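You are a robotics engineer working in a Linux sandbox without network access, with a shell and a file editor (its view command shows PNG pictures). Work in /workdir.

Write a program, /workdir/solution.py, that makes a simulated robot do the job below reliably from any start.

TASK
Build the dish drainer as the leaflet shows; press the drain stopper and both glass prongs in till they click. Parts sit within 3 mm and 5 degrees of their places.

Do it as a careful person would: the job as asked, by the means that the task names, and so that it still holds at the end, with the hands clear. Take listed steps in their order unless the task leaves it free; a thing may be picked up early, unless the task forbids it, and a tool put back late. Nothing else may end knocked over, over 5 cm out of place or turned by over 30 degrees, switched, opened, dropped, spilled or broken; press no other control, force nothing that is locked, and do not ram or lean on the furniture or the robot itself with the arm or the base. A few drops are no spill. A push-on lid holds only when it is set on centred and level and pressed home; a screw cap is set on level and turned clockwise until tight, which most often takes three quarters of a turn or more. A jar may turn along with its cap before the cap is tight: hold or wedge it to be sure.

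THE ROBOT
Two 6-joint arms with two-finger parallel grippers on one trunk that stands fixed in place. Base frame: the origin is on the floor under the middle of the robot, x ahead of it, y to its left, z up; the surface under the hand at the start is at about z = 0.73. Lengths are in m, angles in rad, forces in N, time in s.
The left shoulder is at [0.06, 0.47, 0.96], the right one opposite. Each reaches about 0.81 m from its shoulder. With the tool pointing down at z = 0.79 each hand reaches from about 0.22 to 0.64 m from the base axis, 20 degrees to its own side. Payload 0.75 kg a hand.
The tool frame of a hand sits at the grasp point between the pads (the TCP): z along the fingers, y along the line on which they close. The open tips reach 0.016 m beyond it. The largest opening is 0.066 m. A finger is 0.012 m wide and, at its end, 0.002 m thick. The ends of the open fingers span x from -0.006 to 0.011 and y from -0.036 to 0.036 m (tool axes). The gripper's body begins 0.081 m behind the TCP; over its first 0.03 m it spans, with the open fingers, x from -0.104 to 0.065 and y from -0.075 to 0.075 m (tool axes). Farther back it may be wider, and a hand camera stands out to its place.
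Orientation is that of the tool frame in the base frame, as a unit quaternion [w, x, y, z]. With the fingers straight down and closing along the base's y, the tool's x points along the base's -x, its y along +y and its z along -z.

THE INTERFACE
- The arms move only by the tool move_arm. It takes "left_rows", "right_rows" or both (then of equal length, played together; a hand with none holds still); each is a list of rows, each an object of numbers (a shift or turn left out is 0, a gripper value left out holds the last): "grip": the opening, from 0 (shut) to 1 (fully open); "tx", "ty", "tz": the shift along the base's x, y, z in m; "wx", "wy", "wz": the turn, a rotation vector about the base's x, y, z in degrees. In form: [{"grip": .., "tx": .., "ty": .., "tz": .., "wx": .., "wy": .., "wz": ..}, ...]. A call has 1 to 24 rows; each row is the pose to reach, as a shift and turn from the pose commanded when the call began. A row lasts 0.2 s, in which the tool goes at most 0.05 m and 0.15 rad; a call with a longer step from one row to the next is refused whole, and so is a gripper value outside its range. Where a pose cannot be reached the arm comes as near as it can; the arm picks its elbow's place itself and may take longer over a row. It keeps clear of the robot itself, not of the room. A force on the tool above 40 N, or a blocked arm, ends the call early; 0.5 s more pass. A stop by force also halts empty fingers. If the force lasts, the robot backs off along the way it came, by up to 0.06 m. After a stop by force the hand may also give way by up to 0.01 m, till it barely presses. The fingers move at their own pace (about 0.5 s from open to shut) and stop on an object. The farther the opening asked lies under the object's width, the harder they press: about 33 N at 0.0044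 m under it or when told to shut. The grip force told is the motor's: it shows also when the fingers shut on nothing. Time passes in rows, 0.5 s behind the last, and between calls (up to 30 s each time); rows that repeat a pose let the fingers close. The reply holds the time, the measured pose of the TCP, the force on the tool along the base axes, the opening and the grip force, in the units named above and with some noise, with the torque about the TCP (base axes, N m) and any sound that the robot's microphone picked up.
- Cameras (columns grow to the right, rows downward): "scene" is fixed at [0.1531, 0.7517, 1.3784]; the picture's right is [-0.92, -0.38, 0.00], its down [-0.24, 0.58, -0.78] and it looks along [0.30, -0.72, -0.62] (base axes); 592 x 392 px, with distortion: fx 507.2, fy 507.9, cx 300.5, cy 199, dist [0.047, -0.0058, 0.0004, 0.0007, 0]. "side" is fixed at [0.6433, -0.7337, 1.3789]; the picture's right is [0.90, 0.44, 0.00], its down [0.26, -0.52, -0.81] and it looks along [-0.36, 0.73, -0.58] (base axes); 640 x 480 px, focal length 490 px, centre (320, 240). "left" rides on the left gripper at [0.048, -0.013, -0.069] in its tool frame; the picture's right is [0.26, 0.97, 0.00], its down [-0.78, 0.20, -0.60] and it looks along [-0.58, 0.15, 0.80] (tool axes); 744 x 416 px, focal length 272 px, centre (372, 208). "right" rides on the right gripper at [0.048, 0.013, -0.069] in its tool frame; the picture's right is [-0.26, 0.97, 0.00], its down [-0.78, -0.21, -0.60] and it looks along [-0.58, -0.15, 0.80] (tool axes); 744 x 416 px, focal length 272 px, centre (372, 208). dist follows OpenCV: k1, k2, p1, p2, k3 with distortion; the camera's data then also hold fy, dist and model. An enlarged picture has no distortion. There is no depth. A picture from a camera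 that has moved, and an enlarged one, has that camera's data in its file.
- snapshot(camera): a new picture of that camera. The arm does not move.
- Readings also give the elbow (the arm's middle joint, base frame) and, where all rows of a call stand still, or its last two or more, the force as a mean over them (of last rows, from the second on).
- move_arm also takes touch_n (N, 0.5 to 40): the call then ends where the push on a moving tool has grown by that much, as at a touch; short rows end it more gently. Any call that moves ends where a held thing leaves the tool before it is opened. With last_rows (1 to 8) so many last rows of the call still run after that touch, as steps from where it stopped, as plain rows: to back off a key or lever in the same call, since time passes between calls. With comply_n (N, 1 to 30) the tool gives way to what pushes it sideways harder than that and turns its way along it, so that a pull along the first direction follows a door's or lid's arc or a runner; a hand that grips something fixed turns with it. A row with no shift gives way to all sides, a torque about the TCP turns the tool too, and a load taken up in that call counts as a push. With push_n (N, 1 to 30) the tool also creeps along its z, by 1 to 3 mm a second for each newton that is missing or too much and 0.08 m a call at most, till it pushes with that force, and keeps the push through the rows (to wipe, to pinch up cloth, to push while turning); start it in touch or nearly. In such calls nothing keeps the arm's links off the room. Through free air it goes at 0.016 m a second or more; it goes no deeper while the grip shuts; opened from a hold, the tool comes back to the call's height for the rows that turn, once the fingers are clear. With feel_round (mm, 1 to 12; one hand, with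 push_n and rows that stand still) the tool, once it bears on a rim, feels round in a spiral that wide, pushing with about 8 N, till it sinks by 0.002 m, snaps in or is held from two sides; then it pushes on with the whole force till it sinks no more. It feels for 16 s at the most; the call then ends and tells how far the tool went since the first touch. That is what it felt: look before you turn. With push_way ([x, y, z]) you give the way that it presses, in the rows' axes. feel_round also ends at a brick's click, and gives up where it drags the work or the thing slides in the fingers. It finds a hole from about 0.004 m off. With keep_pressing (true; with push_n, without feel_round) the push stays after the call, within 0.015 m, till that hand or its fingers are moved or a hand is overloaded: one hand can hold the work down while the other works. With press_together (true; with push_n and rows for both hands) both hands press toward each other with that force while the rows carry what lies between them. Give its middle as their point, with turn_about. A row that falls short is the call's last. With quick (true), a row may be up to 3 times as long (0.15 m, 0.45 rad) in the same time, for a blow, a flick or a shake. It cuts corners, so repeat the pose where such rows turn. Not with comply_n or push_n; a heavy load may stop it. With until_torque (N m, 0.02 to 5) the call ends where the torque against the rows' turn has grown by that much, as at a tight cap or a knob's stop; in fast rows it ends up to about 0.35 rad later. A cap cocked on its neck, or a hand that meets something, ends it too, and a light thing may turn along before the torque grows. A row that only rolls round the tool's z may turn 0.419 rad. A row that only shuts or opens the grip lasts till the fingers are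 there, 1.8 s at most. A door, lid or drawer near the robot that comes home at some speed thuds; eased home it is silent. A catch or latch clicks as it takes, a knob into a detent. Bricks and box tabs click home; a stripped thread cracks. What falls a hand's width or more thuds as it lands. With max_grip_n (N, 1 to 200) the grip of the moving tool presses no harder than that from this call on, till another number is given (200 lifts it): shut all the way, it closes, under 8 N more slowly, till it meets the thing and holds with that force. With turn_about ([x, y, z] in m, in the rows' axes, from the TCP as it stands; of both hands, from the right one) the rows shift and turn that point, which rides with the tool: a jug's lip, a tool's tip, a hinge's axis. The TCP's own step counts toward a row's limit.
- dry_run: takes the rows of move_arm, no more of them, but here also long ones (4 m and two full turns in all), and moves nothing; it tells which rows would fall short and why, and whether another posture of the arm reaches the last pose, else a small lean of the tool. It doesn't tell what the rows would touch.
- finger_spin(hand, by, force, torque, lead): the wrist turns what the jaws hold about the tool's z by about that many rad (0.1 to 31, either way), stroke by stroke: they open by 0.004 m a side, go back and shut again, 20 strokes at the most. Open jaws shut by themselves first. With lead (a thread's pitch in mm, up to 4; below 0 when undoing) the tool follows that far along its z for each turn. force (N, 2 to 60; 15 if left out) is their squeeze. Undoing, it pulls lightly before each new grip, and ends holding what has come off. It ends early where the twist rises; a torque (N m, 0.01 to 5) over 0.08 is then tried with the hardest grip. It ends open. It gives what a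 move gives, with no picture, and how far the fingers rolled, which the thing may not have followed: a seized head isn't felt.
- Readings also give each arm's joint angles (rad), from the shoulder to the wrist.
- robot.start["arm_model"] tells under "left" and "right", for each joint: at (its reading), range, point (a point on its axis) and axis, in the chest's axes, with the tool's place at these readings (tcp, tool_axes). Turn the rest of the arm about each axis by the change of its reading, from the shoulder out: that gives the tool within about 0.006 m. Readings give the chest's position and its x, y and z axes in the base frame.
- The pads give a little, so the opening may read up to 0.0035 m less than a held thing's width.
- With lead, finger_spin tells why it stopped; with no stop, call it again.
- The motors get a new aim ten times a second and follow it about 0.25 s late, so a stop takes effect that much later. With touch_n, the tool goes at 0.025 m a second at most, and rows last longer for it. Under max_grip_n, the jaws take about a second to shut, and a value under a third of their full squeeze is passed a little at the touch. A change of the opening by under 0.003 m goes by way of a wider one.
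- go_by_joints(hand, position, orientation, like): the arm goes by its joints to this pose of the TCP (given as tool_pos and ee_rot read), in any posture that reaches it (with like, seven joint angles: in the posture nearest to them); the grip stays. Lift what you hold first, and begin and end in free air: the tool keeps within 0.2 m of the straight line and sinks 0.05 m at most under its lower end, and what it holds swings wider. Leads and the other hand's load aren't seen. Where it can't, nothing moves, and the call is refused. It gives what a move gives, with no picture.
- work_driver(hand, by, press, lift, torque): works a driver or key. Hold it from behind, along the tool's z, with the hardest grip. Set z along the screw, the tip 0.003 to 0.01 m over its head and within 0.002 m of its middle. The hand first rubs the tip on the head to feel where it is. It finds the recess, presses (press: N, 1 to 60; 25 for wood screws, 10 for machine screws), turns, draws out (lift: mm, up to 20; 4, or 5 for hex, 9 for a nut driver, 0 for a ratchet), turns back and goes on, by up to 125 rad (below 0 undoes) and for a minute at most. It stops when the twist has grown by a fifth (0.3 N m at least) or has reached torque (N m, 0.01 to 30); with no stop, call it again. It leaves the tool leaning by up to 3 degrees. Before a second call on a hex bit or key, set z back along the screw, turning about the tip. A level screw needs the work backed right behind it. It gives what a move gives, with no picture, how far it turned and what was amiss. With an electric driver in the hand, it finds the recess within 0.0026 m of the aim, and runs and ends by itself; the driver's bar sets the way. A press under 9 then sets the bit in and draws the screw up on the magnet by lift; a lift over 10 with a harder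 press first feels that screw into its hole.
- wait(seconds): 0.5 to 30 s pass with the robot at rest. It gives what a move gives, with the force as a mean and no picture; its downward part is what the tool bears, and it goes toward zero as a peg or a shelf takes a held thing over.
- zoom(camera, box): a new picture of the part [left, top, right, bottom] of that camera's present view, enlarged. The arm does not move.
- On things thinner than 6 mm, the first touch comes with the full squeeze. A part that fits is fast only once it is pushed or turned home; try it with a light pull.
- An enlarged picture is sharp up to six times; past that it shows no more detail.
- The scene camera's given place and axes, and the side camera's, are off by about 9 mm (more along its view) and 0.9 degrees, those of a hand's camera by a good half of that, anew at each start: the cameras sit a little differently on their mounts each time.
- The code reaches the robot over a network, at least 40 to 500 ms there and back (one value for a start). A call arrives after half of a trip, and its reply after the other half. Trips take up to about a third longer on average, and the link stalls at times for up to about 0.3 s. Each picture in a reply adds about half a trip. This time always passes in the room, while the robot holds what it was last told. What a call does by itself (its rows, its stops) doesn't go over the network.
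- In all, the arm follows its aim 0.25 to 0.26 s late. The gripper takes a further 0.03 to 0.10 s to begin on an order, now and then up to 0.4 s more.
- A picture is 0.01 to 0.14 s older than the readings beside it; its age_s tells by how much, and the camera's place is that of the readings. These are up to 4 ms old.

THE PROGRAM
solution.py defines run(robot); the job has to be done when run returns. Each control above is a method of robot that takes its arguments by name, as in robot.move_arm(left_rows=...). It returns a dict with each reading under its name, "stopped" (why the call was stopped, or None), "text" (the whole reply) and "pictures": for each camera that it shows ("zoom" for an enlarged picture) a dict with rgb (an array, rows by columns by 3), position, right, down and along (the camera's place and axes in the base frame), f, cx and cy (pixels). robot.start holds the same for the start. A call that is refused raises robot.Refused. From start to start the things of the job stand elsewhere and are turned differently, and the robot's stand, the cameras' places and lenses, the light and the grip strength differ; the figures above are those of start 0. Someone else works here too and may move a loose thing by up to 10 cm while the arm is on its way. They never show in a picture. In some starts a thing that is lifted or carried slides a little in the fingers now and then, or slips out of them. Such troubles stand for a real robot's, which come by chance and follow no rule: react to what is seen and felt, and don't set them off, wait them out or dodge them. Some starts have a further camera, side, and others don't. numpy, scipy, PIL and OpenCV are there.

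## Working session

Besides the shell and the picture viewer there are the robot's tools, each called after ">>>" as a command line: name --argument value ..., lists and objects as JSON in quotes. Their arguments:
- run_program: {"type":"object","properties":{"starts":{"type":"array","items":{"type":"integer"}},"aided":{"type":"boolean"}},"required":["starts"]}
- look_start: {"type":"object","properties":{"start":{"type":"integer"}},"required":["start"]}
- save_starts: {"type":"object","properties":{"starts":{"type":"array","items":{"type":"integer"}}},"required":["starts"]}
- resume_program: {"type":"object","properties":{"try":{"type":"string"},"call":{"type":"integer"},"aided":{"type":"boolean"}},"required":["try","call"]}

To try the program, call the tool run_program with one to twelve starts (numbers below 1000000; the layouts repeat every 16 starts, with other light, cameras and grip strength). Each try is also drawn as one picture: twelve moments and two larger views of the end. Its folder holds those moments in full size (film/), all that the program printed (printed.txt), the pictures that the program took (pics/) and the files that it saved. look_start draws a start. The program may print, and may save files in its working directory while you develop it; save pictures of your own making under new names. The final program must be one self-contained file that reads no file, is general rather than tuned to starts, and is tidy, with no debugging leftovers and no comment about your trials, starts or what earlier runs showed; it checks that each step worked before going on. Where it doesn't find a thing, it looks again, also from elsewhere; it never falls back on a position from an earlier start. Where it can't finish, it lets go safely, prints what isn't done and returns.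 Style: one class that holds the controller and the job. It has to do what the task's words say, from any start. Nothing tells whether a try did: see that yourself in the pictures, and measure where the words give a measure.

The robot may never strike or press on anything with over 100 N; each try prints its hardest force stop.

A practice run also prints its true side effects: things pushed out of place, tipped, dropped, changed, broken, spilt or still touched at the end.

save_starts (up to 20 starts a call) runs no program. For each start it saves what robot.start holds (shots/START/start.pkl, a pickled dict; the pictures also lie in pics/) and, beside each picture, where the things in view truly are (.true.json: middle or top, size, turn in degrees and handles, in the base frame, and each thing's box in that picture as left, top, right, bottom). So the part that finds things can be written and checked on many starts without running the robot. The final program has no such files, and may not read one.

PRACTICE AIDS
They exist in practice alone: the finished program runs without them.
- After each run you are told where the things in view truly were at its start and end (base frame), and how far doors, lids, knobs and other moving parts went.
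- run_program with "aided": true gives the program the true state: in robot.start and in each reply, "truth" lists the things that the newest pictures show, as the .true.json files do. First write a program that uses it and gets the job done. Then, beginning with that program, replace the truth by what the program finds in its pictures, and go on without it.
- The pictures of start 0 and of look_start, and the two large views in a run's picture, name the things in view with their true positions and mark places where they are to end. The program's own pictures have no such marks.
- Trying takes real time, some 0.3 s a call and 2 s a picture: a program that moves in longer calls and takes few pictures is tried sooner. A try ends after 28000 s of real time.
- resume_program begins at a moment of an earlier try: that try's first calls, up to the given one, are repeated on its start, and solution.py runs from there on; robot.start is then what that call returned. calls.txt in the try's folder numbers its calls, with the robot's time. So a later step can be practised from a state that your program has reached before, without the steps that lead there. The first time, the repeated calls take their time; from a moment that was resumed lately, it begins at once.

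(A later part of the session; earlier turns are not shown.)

```bash
cd /workdir && cat src/f_job.py | head -c 29000
```

```text
    # ------------------------------------------------------------ looking for things

    def lookouts(self, places):
        views = []
        for (x, y, heading, tilt), arm in product(places, self.free_arms()):
            self.travel(arm, frame((x, y * arm.side, 1.07), attitude(heading * arm.side, tilt)), OPENING)
            views.append(self.snapshot(arm, blur=6))
        return views

    def look_round(self, place, distance, tilt):
        """Views of a place from three sides."""
        arms = sorted(self.free_arms(), key=lambda arm: norm(arm.shoulder - place))
        views = []
        for arm in (arms[0], arms[0], arms[-1]):
            before = [self.pose(view.arm, view) for view in views]
            if not self.watch(arm, place[None], distance, tilt, unlike=before):
                arm = arms[0]
                self.watch(arm, place[None], distance, tilt, unlike=before)
            views.append(self.snapshot(arm, blur=4))
        return views

    def learn_errors(self, views):
        """Learns the arms' errors roughly, so that their views agree: on the holders, then from each one's base."""
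        kit, doubt, sightings = self.missing(), self.P.copy(), []
        for holder in [thing for thing in kit if thing.kind in STOCK]:
            self.find(holder, views)
        for arm in self.arms:
            own = [view for view in views if view.arm is arm]
            if self.find(self.base, own):
                self.fit_all(own, [self.base])
                sightings.append((self.pose(self.base), self.chain(arm)[1]))
        for thing in kit:
            thing.parent = None
        self.P, self.first_place = self.P + 0.2 * doubt, None
        if len(sightings) == 2:
            (Ta, Ga), (Tb, Gb) = sightings
            H, split = adjoint(inverse(Ta)) @ (Gb - Ga), gap(np.eye(4), inverse(Ta) @ Tb)
            if norm(split[:3]) < 0.15 and norm(split[3:]) < 25 * DEG:
                self.x = self.x - self.P @ H.T @ np.linalg.solve(H @ self.P @ H.T, split)

    def survey(self):
        """Calibrates the hand cameras on the fingers and looks for the whole kit."""
        views = [self.new_view(arm, self.robot.start['pictures'][arm.name], blur=8) for arm in self.arms]
        for view in views:
            self.calibrate(view)
        views += self.lookouts(LOOKOUTS[0])
        self.learn_errors(views)
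        views += self.lookouts(LOOKOUTS[1])
        for thing in self.missing():
            self.find(thing, views)

    def lose(self, thing):
        """Gives up a thing's place; it is searched for before anything else is done."""
        if self.is_held(thing):
            thing.parent.held = None
        if thing.seat:
            thing.seat.part = thing.seat = None
        thing.lost_at = np.minimum(self.box(thing)[0][:3, 3], [np.inf, np.inf, TABLE + 0.05])
        self.put(thing, None, self.pose(thing), np.zeros(6))

    def search(self, thing):
        """Looks for a thing round where it was last seen, and then all over the table."""
        place, thing.lost_at = thing.lost_at, None
        if place is None or not self.find(thing, self.look_round(place, 0.33, -5), place):
            if not any(self.find(thing, self.lookouts(places)) for places in LOOKOUTS):
                raise RuntimeError('the %s is not in sight' % thing.kind)
        # Which way up a fallen part lies shows only from close by.
        if thing.handled and thing.kind in TELLTALE:
            self.lose(thing)
            self.find(thing, self.look_round(thing.lost_at, 0.16 + thing.mesh.half.max(), 0), thing.lost_at)

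    def missing(self):
        return [thing for thing in self.things if not thing.parent]

    def wanted(self):
        """The things to be searched for before the job can go on."""
        missing = self.missing()
        urgent = [thing for thing in missing if thing is self.base or thing.lost_at is not None]
        lacking = [seat.kind for seat in self.waiting()[:1] if not self.supply(seat.kind)]
        return urgent or [thing for thing in missing if any(member.kind in lacking for member in self.family(thing))]

    def confirm(self, thing, views, shift):
        """Measures a thing again, allowing for a small shift of what it stands on. Raises where it is not there."""
        root = self.root(thing)
        if self.is_held(root):
            return self.measure_held(root.parent, views)
        self.loosen(root.slot, self.slide_sd(self.pose(root), shift, min(shift / root.mesh.half.max(), 3 * DEG)))
        support = self.fit_both_ways(views, self.family(root))
        strayed = thing is not root and self.fit_all(views, [thing]) < 0.3 and self.fit_all(views, [root]) > 0.5
        if strayed or support < 0.5:
            missing = thing if strayed else root
            self.lose(missing)
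            raise RuntimeError('the %s is not where it was' % missing.kind)

    def loosen_in_hand(self, arm, sd):
        """Adds uncertainty to a held part's place, in mm and degrees about the pads."""
        self.loosen(arm.held.slot, sd * np.repeat([MM, DEG], 3), about=inverse(self.in_hand(arm)) @ frame(PAD))

    def measure_held(self, arm, views):
        """Measures how a part sits in the fingers, allowing for more of a slip where that fits clearly better."""
        before, best = (self.x, self.P), None
        for sd in ([1.5, 0.1, 1.5, 0.2, 1.5, 0.2], [4, 1, 4, 3, 8, 2], [7, 1.5, 7, 4, 17, 3]):
            self.x, self.P = map(np.copy, before)
            self.loosen_in_hand(arm, sd)
            support = self.fit_both_ways(views, [arm.held])
            if support > (best.support + 0.08 if best else 0.42):
                best = Record(support=support, x=self.x, P=self.P)
            if support > 0.6:
                break
        if not best:
            raise RuntimeError('the %s is not seen in the hand' % arm.held.kind)
        self.x, self.P = best.x, best.P

    def barely_held(self, arm):
        """Whether the held part has slid down to the very tips of the fingers."""
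        return box_distance(carry(self.pose(arm), [PAD])[0], self.box(arm.held)) > 4.5 * MM

    # ------------------------------------------------------------ taking

    def grasp(self, arm, thing, tool, opening, width):
        """From just short of a tool pose given in a thing's axes, goes there by sight and shuts the fingers."""
        def short_of(distance):
            return self.pose(thing) @ tool @ frame((0, 0, -distance))

        def miss():
            return np.abs(carry(inverse(short_of(0)) @ self.pose(arm), [PAD])[0] - PAD)

        goal = short_of(0)
        try:
            self.confirm(thing, [self.snapshot(arm)], 3 * MM)
            self.line(arm, short_of(0.028), opening=opening)
            self.confirm(thing, [self.snapshot(arm)], MM)
            for distance in (0.022, 0.019, 0.017):
                self.steer(arm, short_of(distance))
                if miss()[1] < 0.2 * (opening - width):
                    break
            thing.handled = True
            self.line(arm, short_of(0.007), 0.008)
            self.steer(arm, short_of(0))
            if miss().max() > 2.5 * MM:
                self.steer(arm, short_of(0))
            if miss().max() > 5 * MM:
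                raise RuntimeError('the fingers do not get to the %s' % thing.kind)
            self.relax(arm)
            self.set_grip(arm, 0)
            # A grip that reads too wide on a held part has caught a finger of the other hand.
            if not -3.8 * MM < arm.opening - width < (0.3 if self.is_held(thing) else 4) * MM or arm.opening < MM:
                if not self.is_held(thing):
                    self.lose(thing)
                raise RuntimeError('the fingers missed the %s' % thing.kind)
        except RuntimeError:
            arm.failed.append(goal)
            self.withdraw(arm, max(opening, arm.opening))
            raise

    def withdraw(self, arm, opening):
        self.relax(arm)
        self.set_grip(arm, opening)
        self.line(arm, self.pose(arm) @ frame((0, 0, -0.05)), 0.01)

    def take(self, grip):
        """Grasps a part, which rides on that hand from then on."""
        arm, part, holds = grip.arm, grip.part, self.holds[grip.part.kind]
        self.grasp(arm, part, grip.tool, holds.opening[grip.hold], holds.width[grip.hold])
        part.home = part.home or new_seat(part.kind, self.table, inverse(self.pose(self.table)) @ self.pose(part), 0)
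        # The pads centre the part and more or less square it; it keeps its place and turn along them.
        pads = holds.tools[grip.hold] @ frame(PAD)
        offset = gap(frame(PAD), inverse(self.pose(arm)) @ self.pose(part) @ grip.spin @ pads)
        self.put(part, arm, moved(frame(PAD), offset * [1, 0, 1, 0.3, 1, 0.3]) @ inverse(pads), np.zeros(6))
        arm.held, arm.tool, self.other(arm).held = part, holds.tools[grip.hold], None
        roll, _, yaw = np.abs(offset[3:]) / DEG
        self.loosen_in_hand(arm, [1, 0.5, 1 + 0.1 * roll, 0.8 + 0.5 * roll, 1, 0.8 + 0.5 * yaw])

    def lift(self, arm):
        """Lifts the held part straight up, clear of what it stands in."""
        corners, boxes = carry(self.pose(arm.held), arm.held.mesh.corners), self.obstacles()[len(self.fixtures):]
        clear = [height for height in np.arange(0.05, 0.12, 0.01)
                 if all(box_distance(corners + [0, 0, height], box).min() > 8 * MM for box in boxes)]
        self.line(arm, raised(self.pose(arm), min(clear, default=0.12)), 0.007)

    def pick(self, grip, seat):
        self.approach(grip.arm, self.pose(grip.part) @ grip.tool)
        self.take(grip)
        grip.part.tries = 0
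        if not self.engaged(grip.part, seat):
            self.lift(grip.arm)

    def change_hands(self, grip, meeting):
        """Passes a part to the grip's hand, in mid-air at the pose meeting."""
        taker, giver = grip.arm, self.other(grip.arm)
        moves = [(giver, meeting @ inverse(self.in_hand(giver)), None),
                 (taker, meeting @ grip.tool @ STANDOFF, OPENING)]
        for arm, goal, opening in moves[::-1]:
            self.travel(arm, frame((0, 0.08 * arm.side, 0)) @ goal, opening)
        for arm, goal, _ in moves:
            self.line(arm, goal)
        self.measure_held(giver, [self.snapshot(giver)])
        opening = self.present_hold(giver).opening[0]
        self.take(grip)
        self.withdraw(giver, opening)
        for arm in (giver, taker):
            self.line(arm, frame((0, 0.08 * arm.side, 0)) @ self.pose(arm))

    def slide_base(self, slide):
        """Pinches the base's rim and draws the base over the table."""
        arm = slide.arm
        if self.other(arm).held:
            self.park(self.other(arm))
        self.approach(arm, *(frame(stop) @ self.pose(self.base) @ slide.tool for stop in [(0, 0, 0), *slide.stops]))
        self.grasp(arm, self.base, slide.tool, self.RIM_OPENING, 3 * MM)
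        start = self.pose(arm)
        with suppress(RuntimeError):
            for stop in slide.stops:
                self.line(arm, frame(stop) @ start, 0.008, push=0)
        self.base.rel = frame((self.pose(arm) - start)[:3, 3] * [1, 1, 0]) @ self.base.rel
        self.withdraw(arm, self.RIM_OPENING)
        self.line(arm, self.pose(arm) @ frame((0, 0, -0.07)), opening=OPENING)
        self.confirm(self.base, [self.snapshot(arm)], 8 * MM)

    # ------------------------------------------------------------ fitting

    def tool_over(self, plan, height):
        """The tool pose that has the held part so high over its seat."""
        return raised(self.seat_pose(plan.seat), height) @ plan.spin @ inverse(self.in_hand(plan.arm))

    def sights(self, seat, *heights):
        """The corners of a seat's part at some heights over it."""
        return np.vstack([carry(raised(self.seat_pose(seat), h), self.meshes[seat.kind].corners) for h in heights])

    def post_watcher(self, plan, unlike=()):
        feet = self.sights(plan.seat, plan.seat.depth + 4 * MM)[::2]
        way = [self.joints_to(plan.arm, self.tool_over(plan, h)) for h in (0, plan.seat.depth, plan.seat.depth + 0.06)]
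        self.watch(self.other(plan.arm), feet, 0.2, 25, way, unlike)

    def inspect(self, plan, first=False):
        """Measures the held part against its seat with both cameras."""
        seat, watcher = plan.seat, self.other(plan.arm)
        points = self.sights(seat, self.offset(plan.part, seat)[1], max(seat.depth - 0.03, 0))
        points = np.vstack([points + 0.012, points - 0.012])
        views = [self.snapshot(watcher) if first else self.close_up(watcher, points), self.snapshot(plan.arm)]
        if seat.parent is not self.table:
            self.confirm(seat.parent, views, 3 * MM if first else 0.5 * MM)
        if seat.kind == 'divider' and seat.parent is self.base and self.fit_all(views, self.fitted('cup')) < 0.4:
            self.verify(*self.fitted('cup'), views)
            raise RuntimeError('the cup has shifted')
        self.measure_held(plan.arm, views[::-1])
        if self.plan_for(plan.arm, seat).cost > self.HOPELESS:
            raise RuntimeError('the %s cannot be set down as it is held' % seat.kind)

    def lower(self, plan, height):
        """Comes down over the seat in steps that keep the joints turning one way, correcting as it goes."""
        for _ in range(5):
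            aside, now = self.offset(plan.part, plan.seat)
            if now < height + 1.5 * MM and (aside < MM or now < height - 0.5 * MM):
                break
            step = np.clip(0.6 * (now - height), 3 * MM, 0.02)
            self.steer(plan.arm, self.tool_over(plan, min(max(now - step, height), now - MM)),
                       0.4 * DEG if now > plan.seat.depth + 8 * MM else DEG)

    def sink(self, plan):
        """Pushes the part down its seat, harder where it sticks. Tells whether it got home."""
        part, seat, push = plan.part, plan.seat, 0.0
        clicks = seat.kind in ROUND and seat.parent is self.base
        most_at_mouth, most_inside = (6, 24) if clicks else (2, 12)
        seen_down = self.offset(part, seat)[1] < 1.5 * MM
        # A divider that misses its slot swings in the fingers instead of stopping the hand, so it must be seen in.
        in_doubt = seat.kind == 'divider'
        for _ in range(40):
            aside, height = self.offset(part, seat)
            if in_doubt and height < seat.depth - (7 * MM if aside < 2.5 * MM else 0.02):
                self.inspect(plan)
                if not self.entered(part, seat):
                    break
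                in_doubt = False
                continue
            if aside > 4.5 * MM and self.foot_heights(part, seat).min() > seat.depth - 4 * MM:
                break
            step = 3.5 * MM if in_doubt or height > seat.depth - 3 * MM else np.clip(height / 3, 4 * MM, 0.012)
            self.steer(plan.arm, self.tool_over(plan, max(height - step, -2 * MM)), push=push)
            now = self.offset(part, seat)[1]
            if clicks and ('click' in self.heard or 'snap' in self.heard):
                return True
            if height - now > MM:
                push /= 2
                continue
            if now < 2 * MM and (not clicks or seen_down and push >= 12):
                return True
            inside = now < seat.depth - (5 * MM if in_doubt else 2 * MM)
            push += 4 if inside else 2
            if push > (most_inside if inside else most_at_mouth):
                break
        return False

    def place(self, plan):
        """Sets the held part into its seat, watched from another side at each attempt. Tells whether it got home."""
        arm, part, seat = plan.arm, plan.part, plan.seat
        self.heard, away, posts = '', not self.engaged(part, seat), []
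        if away:
            self.travel(arm, self.tool_over(plan, seat.depth + 0.03), descend=False)
        for attempt in range(4):
            self.post_watcher(plan, posts)
            posts.append(self.pose(self.other(arm)))
            self.inspect(plan, first=True)
            if away and not attempt:
                self.line(arm, self.tool_over(plan, seat.depth + 0.03))
            elif not self.entered(part, seat):
                self.line(arm, raised(self.pose(arm), seat.depth + 0.022 - self.offset(part, seat)[1]), 0.007)
            for height in (0.014, 0.006):
                self.lower(plan, seat.depth + height)
                self.inspect(plan)
            self.lower(plan, seat.depth + 0.002)
            if self.sink(plan):
                return True
            self.relax(arm)
        self.inspect(plan)
        return False

    def lean(self, hoop):
        """How far the top of a fitted hoop is out of the upright plane of its seat."""
        return abs(carry(inverse(self.seat_pose(hoop.seat)) @ self.pose(hoop), [HOOP_TOP])[0, 0])

    def wiggle(self, arm, seat):
        """Twists a gripped hoop to and fro. The rails shift on their pegs, and their holes' walls right all hoops."""
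        axis = self.seat_pose(seat)
        start = inverse(axis) @ self.pose(arm)
        start[0, 3] -= carry(start, [PAD])[0, 0]
        for angle in (-3.5, 3.5):
            self.line(arm, axis @ flat(yaw=angle * DEG) @ start, 0.005, push=0)
        self.steer(arm, axis @ flat(yaw=3 * DEG) @ start, push=0)

    def let_go(self, arm, bearer):
        opening = self.present_hold(arm).opening[0]
        self.hand_over(arm.held, bearer, [0.7 * MM] * 3 + [DEG] * 3)
        arm.held = None
        self.withdraw(arm, opening)

    def install(self, plan):
        arm, part, seat = plan.arm, plan.part, plan.seat
        home = self.place(plan)
        if not home:
            arm.failed.append(self.tool_over(plan, 0))
        elif part.kind == 'hoop':
            self.wiggle(arm, seat)
            self.loosen(part.slot, [0, 0, 0, 0, 0, 2 * DEG])
        # A part that sticks half way is let go, as pulling it out would take other parts along.
        if home or self.entered(part, seat):
            self.let_go(arm, self.base)
            views = [self.close_up(self.other(arm), self.sights(seat, -0.02, 0.02)), self.snapshot(arm)]
            self.confirm(self.base, views, MM)
            if not self.shows(part, views):
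                self.lose(part)
            elif self.sits(part, seat) and (home or part.kind not in ROUND):
                seat.fills += 1
                return self.settle(part, seat)
        else:
            self.lift(arm)
        raise RuntimeError('the %s is not home' % part.kind)

    def shows(self, part, views):
        """Measures a part on its own and tells whether it is there."""
        self.loosen(part.slot, [MM] * 3 + [DEG] * 3)
        return self.fit_all(views, [part]) > 0.3

    def sits(self, part, seat):
        aside, height = self.offset(part, seat)
        return aside < 5 * MM and height < 3 * MM and self.foot_heights(part, seat).max() < 5 * MM

    def verify(self, part, views):
        """Makes sure that a fitted part is in its seat, from close by if the views leave doubt. Raises if not."""
        if self.shows(part, views) and self.sits(part, part.seat):
            return
        views = self.look_round(self.box(part)[0][:3, 3], 0.2, 10)
        if not self.clearest(views, part):
            raise RuntimeError('the %s is hidden from view' % part.kind)
        self.confirm(self.base, views, MM)
        if not (self.shows(part, views) and self.sits(part, part.seat)):
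            self.lose(part)
            raise RuntimeError('the %s is out of its seat' % part.kind)

    def settle(self, part, seat):
        """Records that a part sits in a seat."""
        wobble = 1.5 if seat.kind in ROUND + ('divider',) else 0.2
        self.put(part, self.base, seat.rel, np.r_[[0.4 * MM] * 3, wobble * DEG, wobble * DEG, 0.5 * DEG])
        part.seat, seat.part = seat, part

    def deliver(self, arm, seat):
        """Sets the held part into a seat, or passes it to the other hand if that comes cheaper."""
        plan, holds, taker = self.plan_for(arm, seat), self.holds[seat.kind], self.other(arm)
        costs, spins, meetings = (table[0] for table in self.pass_costs(arm, self.present_hold(arm), seat.kind))
        spins = holds.spins[spins]
        tools = spins @ holds.tools
        costs = costs + self.costs_ahead(seat)[int(taker is self.arms[1])] + self.mistrust(taker, meetings @ tools)
        plan.part.tries += 1
        if plan.part.tries > 5 or min(plan.cost, costs.min() - 5) > self.HOPELESS:
            self.put_back(arm)
        elif plan.cost > self.HOPELESS or (plan.cost > costs.min() and not self.engaged(plan.part, seat)):
            if self.engaged(plan.part, seat):
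                self.lift(arm)
            k = costs.argmin()
            self.change_hands(Record(arm=taker, part=plan.part, hold=k, spin=spins[k], tool=tools[k]), meetings[k])
        elif seat is plan.part.home:
            self.put_back(arm)
        else:
            self.install(plan)

    def put_back(self, arm):
        """Sets the held part down where it came from, by sight if that can be done. One that is in a seat stays."""
        part, home = arm.held, arm.held.home
        for seat in self.waiting():
            if seat.kind == part.kind and self.entered(part, seat):
                return self.let_go(arm, self.base)
        plan = self.plan_for(arm, home)
        try:
            self.place(plan)
        except RuntimeError:
            if not arm.held:
                raise
            with suppress(RuntimeError):
                self.line(arm, raised(self.seat_pose(home), home.depth + 3 * MM) @ plan.spin @ arm.tool, 0.007)
        if arm.held:
            self.let_go(arm, home.parent)
            self.lose(part)

    def take_out(self, hoop, kind):
        """Takes a fitted hoop back to its holder, where it stays until the parts of a kind are in."""
        self.seats.sort(key=lambda seat: seat is hoop.seat and kind != 'hoop')
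        hoop.seat.part = hoop.seat = None
        self.pick(self.best_pick(hoop.home), hoop.home)
        while self.is_held(hoop):
            self.measure_held(hoop.parent, [self.snapshot(hoop.parent)])
            self.deliver(hoop.parent, hoop.home)

    # ------------------------------------------------------------ the job

    def next_seat(self, kind):
        """The seat to fill next with a part of a kind, and the cost of doing so."""
        seats = [seat for seat in self.waiting() if seat.kind == kind]
        seats = [seat for seat in seats if self.engaged(self.supply(kind)[0], seat)] or seats
        if kind == 'hoop':
            # Hoops go in from their holder's side, so that none has to pass between two others.
            side = np.sign(self.pose(self.supply(kind)[0].home.parent)[1, 3])
            seats = [max(seats, key=lambda seat: side * self.seat_pose(seat)[1, 3])]
        costs = self.seat_costs(seats)[0]
        return seats[costs.argmin()], costs.min()

    def advance(self):
        """Takes one step toward the finished drainer from whatever state things are in."""
        if self.wanted():
            return self.search(self.wanted()[0])
        if not self.waiting():
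            return self.review()
        kind = self.waiting()[0].kind
        arm = next((arm for arm in self.arms if arm.held), None)
        if arm:
            with suppress(RuntimeError):
                self.measure_held(arm, [self.snapshot(arm)])
            if arm.held.kind != kind:
                return self.put_back(arm)
        self.in_the_way = None if arm else self.hindrance(kind)
        if self.in_the_way and self.in_the_way.seat:
            return self.take_out(self.in_the_way, kind)
        seat, cost = self.next_seat(kind)
        if arm and self.barely_held(arm) and not self.engaged(arm.held, seat):
            return self.put_back(arm)
        # A slide shakes the hoops, so the base is best brought to its last place before them.
        before_hoops = kind == 'hoop' and not (self.fitted('hoop') or arm or seat.slides)
        bearable = self.EASY if seat.slides < self.SLIDES else self.HOPELESS
        slide = (before_hoops or cost > bearable) and self.best_slide(seat)
        if slide and slide.blocked:
            self.pick(self.best_pick(seat, slide.stops[-1]), seat)
        elif slide:
            seat.slides += 1
            self.slide_base(slide)
        elif arm:
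            self.deliver(arm, seat)
        else:
            self.pick(self.best_pick(seat), seat)

    def right_hoop(self, hoops):
        """Wiggles the one of some fitted hoops that is easiest to get at."""
        holds, choices = self.holds['hoop'], list(product(self.arms, hoops))
        costs = np.array([self.pick_costs(arm, hoop)[:, 0] for arm, hoop in choices]) + 1e4 * ~holds.upright[:, None]
        choice, hold, spin = np.unravel_index(costs.argmin(), costs.shape)
        (arm, hoop), tool = choices[choice], holds.spins[spin] @ holds.tools[hold]
        opening = holds.width[hold] + 9 * MM
        self.approach(arm, self.pose(hoop) @ tool)
        self.grasp(arm, hoop, tool, opening, holds.width[hold])
        try:
            self.steer(arm, self.seat_pose(hoop.seat) @ tool, push=0)
            self.wiggle(arm, hoop.seat)
        finally:
            self.withdraw(arm, opening)

    def review(self):
        """Looks the drainer over: opens the seat of a part that is out of place, and rights hoops that lean."""
        overview = self.look_round(raised(self.pose(self.base), 0.05)[:3, 3], 0.3, 0)
        self.confirm(self.base, overview, 3 * MM)
        leaning = [hoop for hoop in self.fitted('hoop') if self.lean(hoop) > 3 * MM]
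        for seat in self.seats:
            self.verify(seat.part, overview)
        self.reviews += 1
        self.finished = not leaning or self.reviews >= self.REVIEWS
        if not self.finished:
            self.right_hoop(leaning)
        elif leaning:
            print('All parts are in, but a hoop still leans.')

    def build(self):
        with suppress(RuntimeError):
            self.survey()
        progress, patience = 0, self.PATIENCE
        while patience > 0 and not self.finished:
            try:
                self.advance()
            except RuntimeError as trouble:
                print('Setback:', trouble)
                patience -= self.PENALTY * ('force' in str(trouble) or 'not in sight' in str(trouble))
                if 'reach' in str(trouble):
                    with suppress(RuntimeError):
                        self.park(self.random.choice(self.free_arms()))
            before, progress = progress, sum(min(seat.fills, self.FILLS) for seat in self.seats)
            patience = self.PATIENCE if progress > before else patience - 1
        for arm in self.arms:
            with suppress(RuntimeError):
                if arm.held:
                    self.put_back(arm)
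        for arm in self.arms:
            with suppress(RuntimeError):
                self.park(arm)
        if self.waiting():
            print('Not fitted:', ', '.join(seat.kind for seat in self.waiting()))
        elif not self.finished:
            print('All parts went in, but the finished drainer could not be checked.')


def run(robot):
    DrainerBuilder(robot).build()
```

```bash
cd /workdir && sed -n 335,420p src/a_geo.py; sed -n 118,460p src/c_est.py
```

```text
    return mesh(pieces)


def prong_mesh():
    profile = [(None, 0), (3, 0), (4, 1), (4, 14), (7, 14), (7, 99), (8, 99), (8, 110), (4, 114), (None, 114)]
    return mesh([lathe(profile, ['white'] * 5 + ['green'] * 4)])


def stopper_mesh():
    profile = [(None, 0), (7, 0), (8, 1), (8, 7), (12.5, 7), (12.5, 10.2), (7, 10.2), (7, 25), (5, 27), (None, 27)]
    return mesh([lathe(profile, 'orange')])


def finger_mesh(opening):
    # Sections along a finger: z, front edge, back edge, thickness. The fingers toe in by 6 degrees.
    cuts = [(16, 8.6, -1.5, 1.25), (-11.8, 14.1, -11.4, 10.8), (-29.8, 17.75, -17.95, 16.7), (-40.8, 20.1, -22, 19.6),
            (-45.8, 27.3, -23.9, 18.6), (-51.8, 27.5, -26, 19), (-58.8, 25, -26, 19), (-80, 20, -22, 19)]
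    rings = []
    for z, front, back, thick in cuts:
        y = opening / MM / 2 + 0.1025 * max(14.2 - z, 0)
        rings.append([(front, y, z), (back, y, z), (back, y + thick, z), (front, y + thick, z)])
    rings = np.array([[np.mean(rings[0], 0)] * 4] + rings + [[np.mean(rings[-1], 0)] * 4])
    paints = ['finger'] * 5 + ['~finger'] * 4
    return mesh([skin(rings, paints), skin(rings[:, ::-1] * [1, -1, 1], paints)])


def all_meshes():
    bars = [block(98, 12, 6, 44, 'wood', (0, y, 0)) for y in (-55, 55)]
    cheeks = [block(32, 2.5, 10, 40, 'wood', (0, y, 0)) for y in (-5, 5)]
    return {'base': base_mesh(), 'stopper': stopper_mesh(), 'rail': rail_mesh(), 'hoop': hoop_mesh(),
            'cup': cup_mesh(), 'divider': mesh([slab(24.5, 2, 52.5, 8, 0.8, 52.5)]), 'prong': prong_mesh(),
            'hoop holder': mesh([block(100, 70, 0, 6, 'wood')] + bars),
            'divider rack': mesh([block(35, 22, 0, 10, 'wood')] + cheeks),
            'prong holder': mesh([block(50, 25, 0, 20, 'wood')])}


# ---------------------------------------------------------------- the kit

# What each holder carries, where, and how deep (mm).
STOCK = {'hoop holder': [('hoop', (38 * k, 0, 8), 36) for k in range(-2, 3)],
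         'divider rack': [('divider', (0, 0, 10), 30)],
         'prong holder': [('prong', (x, 0, 6), 14) for x in (-26, 26)]}

# The leaflet's order: part, its place on the base, depth of its fit (mm).
STEPS = ([('stopper', (*DRAIN, 10), 7)] + [('rail', (*p, 8), 14) for p in RAILS]
         + [('hoop', (RAILS[0][0] + x, 0, 8), 22) for x in HOOP_HOLES]
         + [('cup', (*CUP, 8), 10.5), ('divider', (*CUP, 11), 84)] + [('prong', (*p, 10), 14) for p in SOCKETS])
# The round parts, which are also those that click.
ROUND = ('stopper', 'prong')
TOP_HEAVY = ('cup', 'divider', 'prong')
# The paint by which a part that has fallen over is spotted.
TELLTALE = {'stopper': 'orange', 'rail': 'wood', 'hoop': 'green', 'divider': 'green', 'prong': 'green'}

# Ways to hold each part, the best first: height of the pads, their largest shift along the part,
# width between them, opening on approach (all mm), heading and largest tilt (degrees).
HOLDS = {'stopper': [(20.5, 0, 14, 36, 0, 15), (22, 0, 14, 36, 0, 40)],
         'rail': [(14, 60, 24, 38, 0, 35)],
         'hoop': [(98.5, 19, 12, 24, 90, 70)],
         'cup': [(78, 24, 56, 66, 90, 45)],
         'divider': [(99, 12, 4, 24, 0, 50), (96, 0, 49, 64, 90, 20)],
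         'prong': [(104.5, 0, 16, 34, 0, 45)]}
# The same for taking a part from its side, with the hand's turn from upright (tilt, lean) and how far the pads
# are short of the part's middle and beside it. These serve to pick a part up or pass it on, not to fit it.
SIDE_HOLDS = {'stopper': [(20, 0, 14, 30, 0, 45, 90, 0, 2), (7, 0, 25, 40, 0, 45, 110, 0, 2)],
              'rail': [(11, 60, 22, 38, 0, 30, 0, 90, 3)],
              'hoop': [(95, 19, 14, 30, 90, 45, 0, 90, 3),
                       *[(height, 0, 6, 22, 0, 30, 90, 0, 3.5, 55) for height in (62, 30)]],
              'divider': [*[(height, 0, 49, 64, 90, 45, 90, 0, 6) for height in (45, 18, 72)],
                          (45, 0, 4, 24, 0, 45, 90, 0, 17)],
              'prong': [(height, 0, 14, 28, 0, 45, 90, 0, 3) for height in (60, 25, 82)]}

# Poses of a part's middle at which it may change hands.
MEETINGS = np.array([frame((0.36, 0, 0.99), Rotation.from_euler('ZYX', angles, degrees=True).as_matrix())
                     for angles in product(range(0, 360, 15), range(-90, 91, 30), range(-90, 91, 45))])

# Rounds of places to look over the table from: x, y to the hand's own side, heading, tilt.
LOOKOUTS = [[(0.32, 0.2, 10, -20), (0.38, 0.26, 10, -10), (0.44, 0.2, 10, 0)],
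            [(0.52, 0.3, -20, 0), (0.5, 0.42, 30, -5), (0.33, 0.38, -20, -20)]]


def hold_rows(model, rank, height, farthest, width, opening, heading, most, turn=0, lean=0, short=0, beside=0):
    """For each hold of one sort: tool pose in the part's axes, width, opening, cost, and if it serves for fitting."""
    upright = not (turn or lean)
    shifts = np.unique(np.linspace(-farthest, farthest, 5 if upright else 3))
    for shift, tilt, side in product(shifts, range(-most, most + 1, 5 if upright else 15), [1] if upright else [-1, 1]):
        pads = np.array([0, beside, height]) + shift * attitude(heading, 0)[:, 0]
        if body.kind == 'arm':
            T, G = self.tool_chain(body, view.q[body.name] if view else body.q)
            return self.link(T, G, view.slot) if view and body is view.arm else (T, G)
        T, G = self.chain(body.parent, view)
        return self.link(T @ body.rel, G, body.slot) if body.slot else (T @ body.rel, G)

    def pose(self, body, view=None):
        return self.chain(body, view)[0]

    def put(self, thing, parent, rel, sd):
        """Gives a thing a new place, forgetting the old one."""
        thing.parent, thing.rel = parent, rel
        self.loosen(thing.slot, sd, keep=0)

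    def hand_over(self, thing, parent, sd):
        """Lets a thing ride on another body from now on, staying where it is."""
        (T, G), (Tp, Gp) = self.chain(thing), self.chain(parent)
        A = np.eye(len(self.x))
        A[thing.slot] = adjoint(inverse(T)) @ (G - Gp)
        self.P = A @ self.P @ A.T
        self.x[thing.slot] = 0
        thing.parent, thing.rel = parent, inverse(Tp) @ T
        self.loosen(thing.slot, sd)

    def slide_sd(self, T, shift, turn):
        """Uncertainty, in its own axes, of a thing that can slide and spin on a level surface."""
        up = np.abs(T[2, :3])
        return np.r_[0.05 * MM + shift * np.sqrt(np.maximum(1 - up ** 2, 0)), 0.02 * DEG + turn * up]

    def family(self, thing):
        return [thing] + [t for child in self.things if child.parent is thing for t in self.family(child)]

    def root(self, thing):
        return self.root(thing.parent) if any(thing.parent is t for t in self.things) else thing

    def located(self):
        roots = [t for t in self.things if t.parent and t.parent.kind in ('table', 'arm')]
        return [t for root in roots for t in self.family(root)]

    # ------------------------------------------------------------ seeing

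    def new_view(self, arm, picture, blur=1.0):
        slot = self.view_slots.pop(0)
        self.view_slots.append(slot)
        self.loosen(slot, blur * np.r_[[0.15 * MM] * 3, [0.05 * DEG] * 3], keep=0)
        q = {a.name: a.q for a in self.arms}
        q[arm.name] = joints_for(arm.shoulder, camera_pose(picture) @ inverse(arm.camera.rel))
        fingers = Record(kind='fingers', mesh=finger_mesh(arm.opening), parent=arm, rel=np.eye(4), slot=None)
        return Record(arm=arm, slot=slot, q=q, camera=arm.camera, fingers=fingers,
                      image=picture['rgb'].astype('f4'), size=np.array(picture['rgb'].shape[1::-1]), f=picture['f'],
                      centre=np.array([picture['cx'], picture['cy']]) - 0.5, layers=None)

    def snapshot(self, arm, blur=1.0):
        return self.new_view(arm, self.robot.snapshot(camera=arm.name)['pictures'][arm.name], blur)

    def close_up(self, arm, points):
        """An enlarged picture that takes in the given points."""
        lens = self.robot.start['pictures'][arm.name]
        X = carry(inverse(self.pose(arm.camera)), points)
        uv = project(Record(f=lens['f'], centre=np.array([lens['cx'], lens['cy']])), X)
        size = np.array(lens['rgb'].shape[1::-1])
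        half = size * np.clip(((np.ptp(uv, axis=0) + 16) / size).max(), 0.2, 1) / 2
        if half[0] > 0.42 * size[0]:
            return self.snapshot(arm)
        middle = np.clip((uv.min(0) + uv.max(0)) / 2, half, size - half)
        box = [int(v) for v in np.r_[middle - half, middle + half]]
        return self.new_view(arm, self.robot.zoom(camera=arm.name, box=box)['pictures']['zoom'])

    def scene(self, view):
        """All models with their poses in a view's camera axes, and the way up in those axes."""
        W = inverse(self.pose(view.camera, view))
        scene = [(t.mesh, W @ self.pose(t, view)) for t in self.located() + [view.fingers]]
        far = self.other(view.arm)
        if far.held:
            scene.append((finger_mesh(far.opening), W @ self.pose(far)))
        return scene, W[:3, 2]

    def fit(self, view, thing):
        """Fits a thing's edges in a view and, if enough of them are there, tells the filter.

        Returns the share of the edge points that were found, and their number.
        """
        prior, support, count, shrink = self.x.copy(), 0.0, 0, 1.0
        for _ in range(4):
            (C, Gc), (T, G) = self.chain(view.camera, view), self.chain(thing, view)
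            H = adjoint(inverse(T)) @ (G - Gc)
            S = H @ self.P @ H.T + 1e-12 * np.eye(6)
            points = contour(view, thing.mesh, inverse(C) @ T, *self.scene(view))
            if points is None:
                self.x = prior
                return 0.0, count
            J, mean, stiffness = points.J, H @ (prior - self.x), np.linalg.inv(S)
            spread = np.minimum(np.sqrt(((J @ S) * J).sum(1)), 30) * shrink
            noise = np.hypot(0.6, 0.12 * MM * view.f / points.depth)
            offsets, merit = edges_across(view, points, 4 + 3 * np.percentile(spread, 80))
            step = np.zeros(6)
            if shrink == 1 and spread.mean() > 1.5:
                step = self.best_guess(J, S, offsets, merit, np.hypot(0.3 * spread, 1))
            for scale in (0.6, 0.45, 0.3, 0.2, 0.15, 0.1, 0.07):
                width = np.hypot(scale * spread, 1.2 * noise)
                found, trust = match(offsets, merit, J @ step, width)
                weight = trust / width ** 2 * min(0.3, 50 / len(J))
                information = (J.T * weight) @ J
                step = np.linalg.solve(information + stiffness, J.T @ (weight * found) + stiffness @ mean)
            gain = self.P @ H.T @ stiffness
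            self.x = prior + gain @ (step - mean)
            support, count = np.average(trust, weights=np.where(points.either, 0.3, 1)), len(J)
            if spread.mean() < 2.5 and np.abs(J @ step).mean() < 1.5:
                break
            shrink *= 0.3
        if support < 0.45:
            self.x = prior
        else:
            self.P = self.P - gain @ (S - np.linalg.inv(information + stiffness)) @ gain.T
            self.P = (self.P + self.P.T) / 2
        return support, count

    def best_guess(self, J, S, offsets, merit, width):
        """Of many likely small motions of a model, the one that lays most of its contour on edges."""
        few = slice(None, None, max(1, len(J) // 70))
        root = np.linalg.cholesky(S)
        draws = np.vstack([np.zeros(6), 1.2 * self.random.normal(size=(max(700, int(400 * width.mean())), 6))])
        for _ in range(3):
            miss = (offsets[few] - (draws @ (J[few] @ root).T)[:, :, None]) / width[few, None]
            score = (merit[few] / (1 + 0.5 * miss ** 2)).max(2).mean(1) - 0.002 * (draws ** 2).sum(1)
            best = draws[np.argsort(-score)[:8]]
            draws = np.vstack([best, np.repeat(best, 30, 0) + 0.3 * self.random.normal(size=(240, 6))])
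        return root @ best[0]

    def fit_all(self, views, things):
        """Fits things in views; returns the share of all their edge points that were found."""
        for thing in things:
            # A hoop may tip in its holes at any time.
            if thing.kind == 'hoop' and thing is not self.root(thing):
                self.loosen(slice(thing.slot.start + 4, thing.slot.start + 5), [2 * DEG], keep=0)
        results = np.reshape([self.fit(view, thing) for thing in things for view in views], (-1, 2))
        return results.prod(1).sum() / max(results[:, 1].sum(), 25)

    def fit_both_ways(self, views, things):
        """What is fitted first may catch on wrong edges and mislead the rest, so a poor fit is tried in reverse."""
        before, outcomes = (self.x, self.P), []
        for order in (1, -1):
            self.x, self.P = map(np.copy, before)
            outcomes.append((self.fit_all(views[::order], things[::order]), self.x, self.P))
            if outcomes[0][0] > 0.66:
                break
        support, self.x, self.P = max(outcomes, key=lambda outcome: outcome[0])
        return support

    def calibrate(self, view):
        """Finds how a camera sits on its hand from the outline of the open fingers."""
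        # A haze over the picture hides the faint edges within that outline.
        hazy, slot, outcomes = Record(**dict(vars(view), image=view.image + 150)), view.camera.slot, []
        for guess in product((-4, 4), (-4, 4), (-14, -5, 5, 14)):
            self.loosen(slot, self.MOUNT_SD, keep=0)
            self.x[slot][:3] = np.multiply(guess, MM)
            outcomes.append((self.fit(hazy, view.fingers)[0], self.x.copy(), self.P.copy()))
        _, self.x, self.P = max(outcomes, key=lambda outcome: outcome[0])

    def covered(self, view, things, margin):
        """The pixels on some things or within a margin of them."""
        W, mask = inverse(self.pose(view.camera, view)), np.zeros(view.image.shape[:2], np.uint8)
        for thing in things:
            corners = carry(W @ self.pose(thing, view), thing.mesh.V)[thing.mesh.F]
            for triangle in project(view, corners[corners[..., 2].max(1) > 0]):
                cv2.fillConvexPoly(mask, np.clip(triangle, -5000, 5000).astype(np.int32), 1)
        return cv2.dilate(mask, np.ones((2 * margin + 1,) * 2)) > 0

    def layers_of(self, view):
        if view.layers is None:
            view.layers = colour_layers(view, self.covered(view, [view.fingers], 4))
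        return view.layers

    def layers_at(self, views, height):
        """The views' colour layers laid on a level plane."""
        total = 0
        for view in views:
            X = carry(inverse(self.pose(view.camera, view)), np.dstack([GRID, np.full(GRID.shape[:2], TABLE + height)]))
            total = total + cv2.remap(self.layers_of(view), project(view, X).astype('f4'), None, cv2.INTER_LINEAR)
        return total[..., :-1] / np.maximum(total[..., -1:], 0.7)

    def open_cells(self, near):
        """The cells to search: those near a point, if one is given, but for the ones under the leaflet."""
        cells = np.ones(GRID.shape[:2], bool) if near is None else norm(GRID - near[:2]) < 0.16
        if self.first_place is not None:
            cells &= np.abs(GRID - self.first_place[:2, 3] - [0.35, 0]).max(2) > 0.21
        return cells

    def candidates(self, thing, views, near, on=None):
        """Poses on the table or on another thing, best first, at which the colours suit a standing thing."""
        height = 2 * on.mesh.half[2] if on else 0
        self.put(thing, self.table, flat(z=height), np.zeros(6))
        patches = {}
        for member in self.family(thing):
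            corners = carry(inverse(self.pose(self.table)) @ self.pose(member), member.mesh.V)[member.mesh.F]
            for index, paints in enumerate(LAYERS):
                if set(paints) & set(member.mesh.paint):
                    patches.setdefault(index, []).extend(corners[np.isin(member.mesh.paint, paints)])
        thing.parent = None
        yaws = np.arange(0, 360, 5 if thing.mesh.half.max() > 0.06 else 12) * DEG
        scores = np.ones((len(yaws),) + GRID.shape[:2], 'f4')
        for index, patch in patches.items():
            patch = np.array(patch)
            layer = self.layers_at(views, patch[..., 2].max() - 5 * MM)[..., index].copy()
            area = np.cross(patch[:, 1] - patch[:, 0], patch[:, 2] - patch[:, 0])[:, 2]
            patch = patch[area > 0.02 * area.max()]
            for k, yaw in enumerate(yaws):
                scores[k] *= 0.1 + np.maximum(footprint_score(layer, carry(flat(yaw=yaw), patch)[..., :2]), 0)
        best = scores.max(0) ** (1 / len(patches)) - 0.1
        best[~self.open_cells(near) | (GRID[..., 0] < NEAREST_EDGE + thing.mesh.half[:2].min())] = 0
        for T, half in [self.box(known) for known in self.located() if known.parent is self.table and known is not on]:
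            best[box_distance(np.dstack([GRID, np.full(best.shape, T[2, 3])]), (T, half)) < 8 * MM] = 0
        found = []
        while len(found) < 4 and best.max() > max(0.08, 0.5 * found[0][0] if found else 0):
            cell = np.unravel_index(best.argmax(), best.shape)
            found.append((best[cell], flat(*GRID[cell], height, yaws[scores[(slice(None), *cell)].argmax()])))
            best[norm(GRID - GRID[cell]) < 0.7 * thing.mesh.half.max() + 0.01] = 0
        return found

    def trial(self, thing, views, parent, rel, sd, score=0.0):
        """How well a guess at a thing's place suits the views, and what the filter would know with it."""
        before = self.x.copy(), self.P.copy()
        self.put(thing, parent, rel, sd)
        support = self.fit_all(self.clearest(views, thing), self.family(thing))
        outcome = Record(support=support, merit=support + score, parent=parent, rel=rel, x=self.x, P=self.P,
                         middle=self.box(thing)[0][:3, 3])
        thing.parent, (self.x, self.P) = None, before
        return outcome

    def standing_trials(self, thing, views, near):
        guesses = self.candidates(thing, views, near)
        if thing is self.base:
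            guesses = [(score, rel @ flat(yaw=turn)) for score, rel in guesses for turn in (0, np.pi)]
        # Until the base is found, the arms' errors leave the guesses much in doubt.
        shift = 5 * MM if self.base.parent else 0.015
        sd = self.slide_sd(np.eye(4), shift, min(shift / thing.mesh.half.max(), 8 * DEG))
        return [self.trial(thing, views, self.table, rel, sd, score) for score, rel in guesses]

    def askew_trials(self, part, views, near):
        """Trials of a part that has landed more or less upright on the base."""
        return [self.trial(part, views, self.table, rel, [6 * MM, 6 * MM, 4 * MM] + [6 * DEG] * 3, score)
                for score, rel in self.candidates(part, views, near, on=self.base)]

    def clues(self, view, paint):
        """A view's edge layers and the layer of a paint, saying nothing where known things of that paint are."""
        layers = self.layers_of(view)
        clues = np.dstack([edge_layers(view), cv2.dilate(layers[..., LAYERS.index([paint])], np.ones((3, 3)))])
        blind = self.covered(view, [t for t in self.located() if paint in t.mesh.paint], 2) | (layers[..., -1] == 0)
        blind[[0, -1]] = blind[:, [0, -1]] = True
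        clues[blind] = [0] * 8 + [0.3]
        return clues

    def climb(self, poses, score):
        """Improves the best of many poses by random steps; returns a few unlike ones with their scores."""
        poses = poses[np.argsort(-score(poses))]
        for count in np.geomspace(60, 6, 24).astype(int):
            shape = (count, 24, 6)
            steps = self.random.standard_t(2, shape) * (self.random.random(shape) < 0.35) * np.sqrt(count / 60)
            steps[:, 0] = 0
            brood = np.array([[T @ frame(step[:3] * 4 * MM, rot(step[3:] * 14 * DEG)) for step in row]
                              for T, row in zip(poses, steps)])
            scores = score(brood.reshape(-1, 4, 4)).reshape(count, -1)
            poses, scores = brood[np.arange(count), scores.argmax(1)], scores.max(1)
            alike = cdist(*[(poses[:, :3, 2:] * [0.04, 1]).reshape(count, -1)] * 2) < 0.012
            order = np.argsort((alike & (scores > scores[:, None])).sum(1) * 3 / count - scores)
            poses, scores = poses[order], scores[order]
        return poses, scores

    def fallen_trials(self, part, views, near):
        """Trials of a part that may lie any way up, beginning with random poses on spots of its colour."""
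        self.fit_all(views, self.located())
        paint = TELLTALE[part.kind]
        outline = outline_of(part.mesh, paint)
        sights = [(view, self.clues(view, paint), inverse(self.pose(view.camera, view))) for view in views]
        cells = GRID[self.open_cells(near)]
        spots = np.vstack([np.c_[cells, np.full(len(cells), TABLE + z)] for z in np.arange(0.003, 0.15, 0.006)])
        colour = sum(clues[(*pixel_of(view, carry(W, spots)), 8)] - 0.3 for view, clues, W in sights)
        if colour.max(initial=0) < 0.5:
            return []

        def score(poses):
            sunk = np.maximum(TABLE - 4 * MM - carry(poses, outline.points[::4])[..., 2].min(1), 0)
            # A rail looks the same upside down.
            inverted = (part.kind == 'rail') & (poses[:, 2, 2] < -0.1)
            return sum(likeness(view, clues, outline, W @ poses) for view, clues, W in sights) - 30 * sunk - inverted

        spots = self.random.choice(spots[colour > 0.7 * colour.max()], 4000)
        turns = Rotation.from_quat(self.random.normal(size=(len(spots), 4))).as_matrix()
        poses, scores = self.climb(np.array([frame(*guess) for guess in zip(spots, turns)]), score)
        sd = [2 * MM] * 3 + [min(2 * MM / part.mesh.half.max(), 6 * DEG)] * 3
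        return [self.trial(part, views, self.table, inverse(self.pose(self.table)) @ T @ frame(-outline.middle), sd,
                           0.5 * score / len(views)) for T, score in zip(poses, scores)]

    def seated_trials(self, part, views, near):
        """Trials of a part in its holder and in the free seats near a point."""
        seats = [part.home] if part.stocked else []
        if near is not None and self.base.parent:
            seats += [seat for seat in self.waiting()
                      if seat.kind == part.kind and norm(self.seat_pose(seat)[:2, 3] - near[:2]) < 0.05]
        return [self.trial(part, views, seat.parent, seat.rel, k * np.r_[2 * MM, MM, MM, [2 * DEG] * 3], -0.02 * k)
                for seat in seats for k in (1, 3)]

    def may_be_at(self, thing, middle):
        """Rules out look-alikes: those already accounted for, and those far from where a thing was last handled."""
        taken = any(norm(self.box(other)[0][:3, 3] - middle) < 0.01
                    for other in self.located() if other.kind == thing.kind)
        return not taken and not (thing.handled and norm((thing.rel[:3, 3] - middle)[:2]) > 0.45)

    def find(self, thing, views, near=None):
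        """Searches views for a thing, near a point or all over the table. One that was handled may have fallen over."""
        last_seen = thing.rel
        rounds = [self.seated_trials(thing, views, near)]
        if not thing.stocked:
            rounds.append(self.standing_trials(thing, views, near))
        if thing.handled and thing is not self.base:
            rounds.append((self.fallen_trials if thing.kind in TELLTALE else self.askew_trials)(thing, views, near))
        best, thing.rel = None, last_seen
        for trials in rounds:
            least = best.support + 0.04 if best else 0.45
            better = [trial for trial in trials if trial.support > least and self.may_be_at(thing, trial.middle)]
            best = max(better, key=lambda trial: trial.merit, default=best)
        if best:
            thing.parent, thing.rel, self.x, self.P = best.parent, best.rel, best.x, best.P
            thing.lost_at = None
        if self.base.parent and self.first_place is None:
            self.note_surroundings()
        return bool(best)

    def note_surroundings(self):
        """Marks the space behind the base, where the leaflet leans, as one to keep out of."""
        self.first_place = frame(self.pose(self.base)[:3, 3])
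        leaflet = self.first_place @ frame((0.13, 0, 0), rot((0, 30 * DEG, 0))) @ frame((0.05, 0, 0.155))
        self.fixtures = [TABLE_BOX, TRUNK_BOX, (leaflet, np.array([0.05, 0.22, 0.155]))]

    def clearest(self, views, thing):
        """The views that show most of a thing, two of each hand at the most."""
        shown = []
        for view in views:
            M = inverse(self.pose(view.camera, view)) @ self.pose(thing, view)
            points = contour(view, thing.mesh, M, *self.scene(view))
            if points is not None:
                shown.append((len(points.uv), view))
        shown.sort(key=lambda s: -s[0])
```

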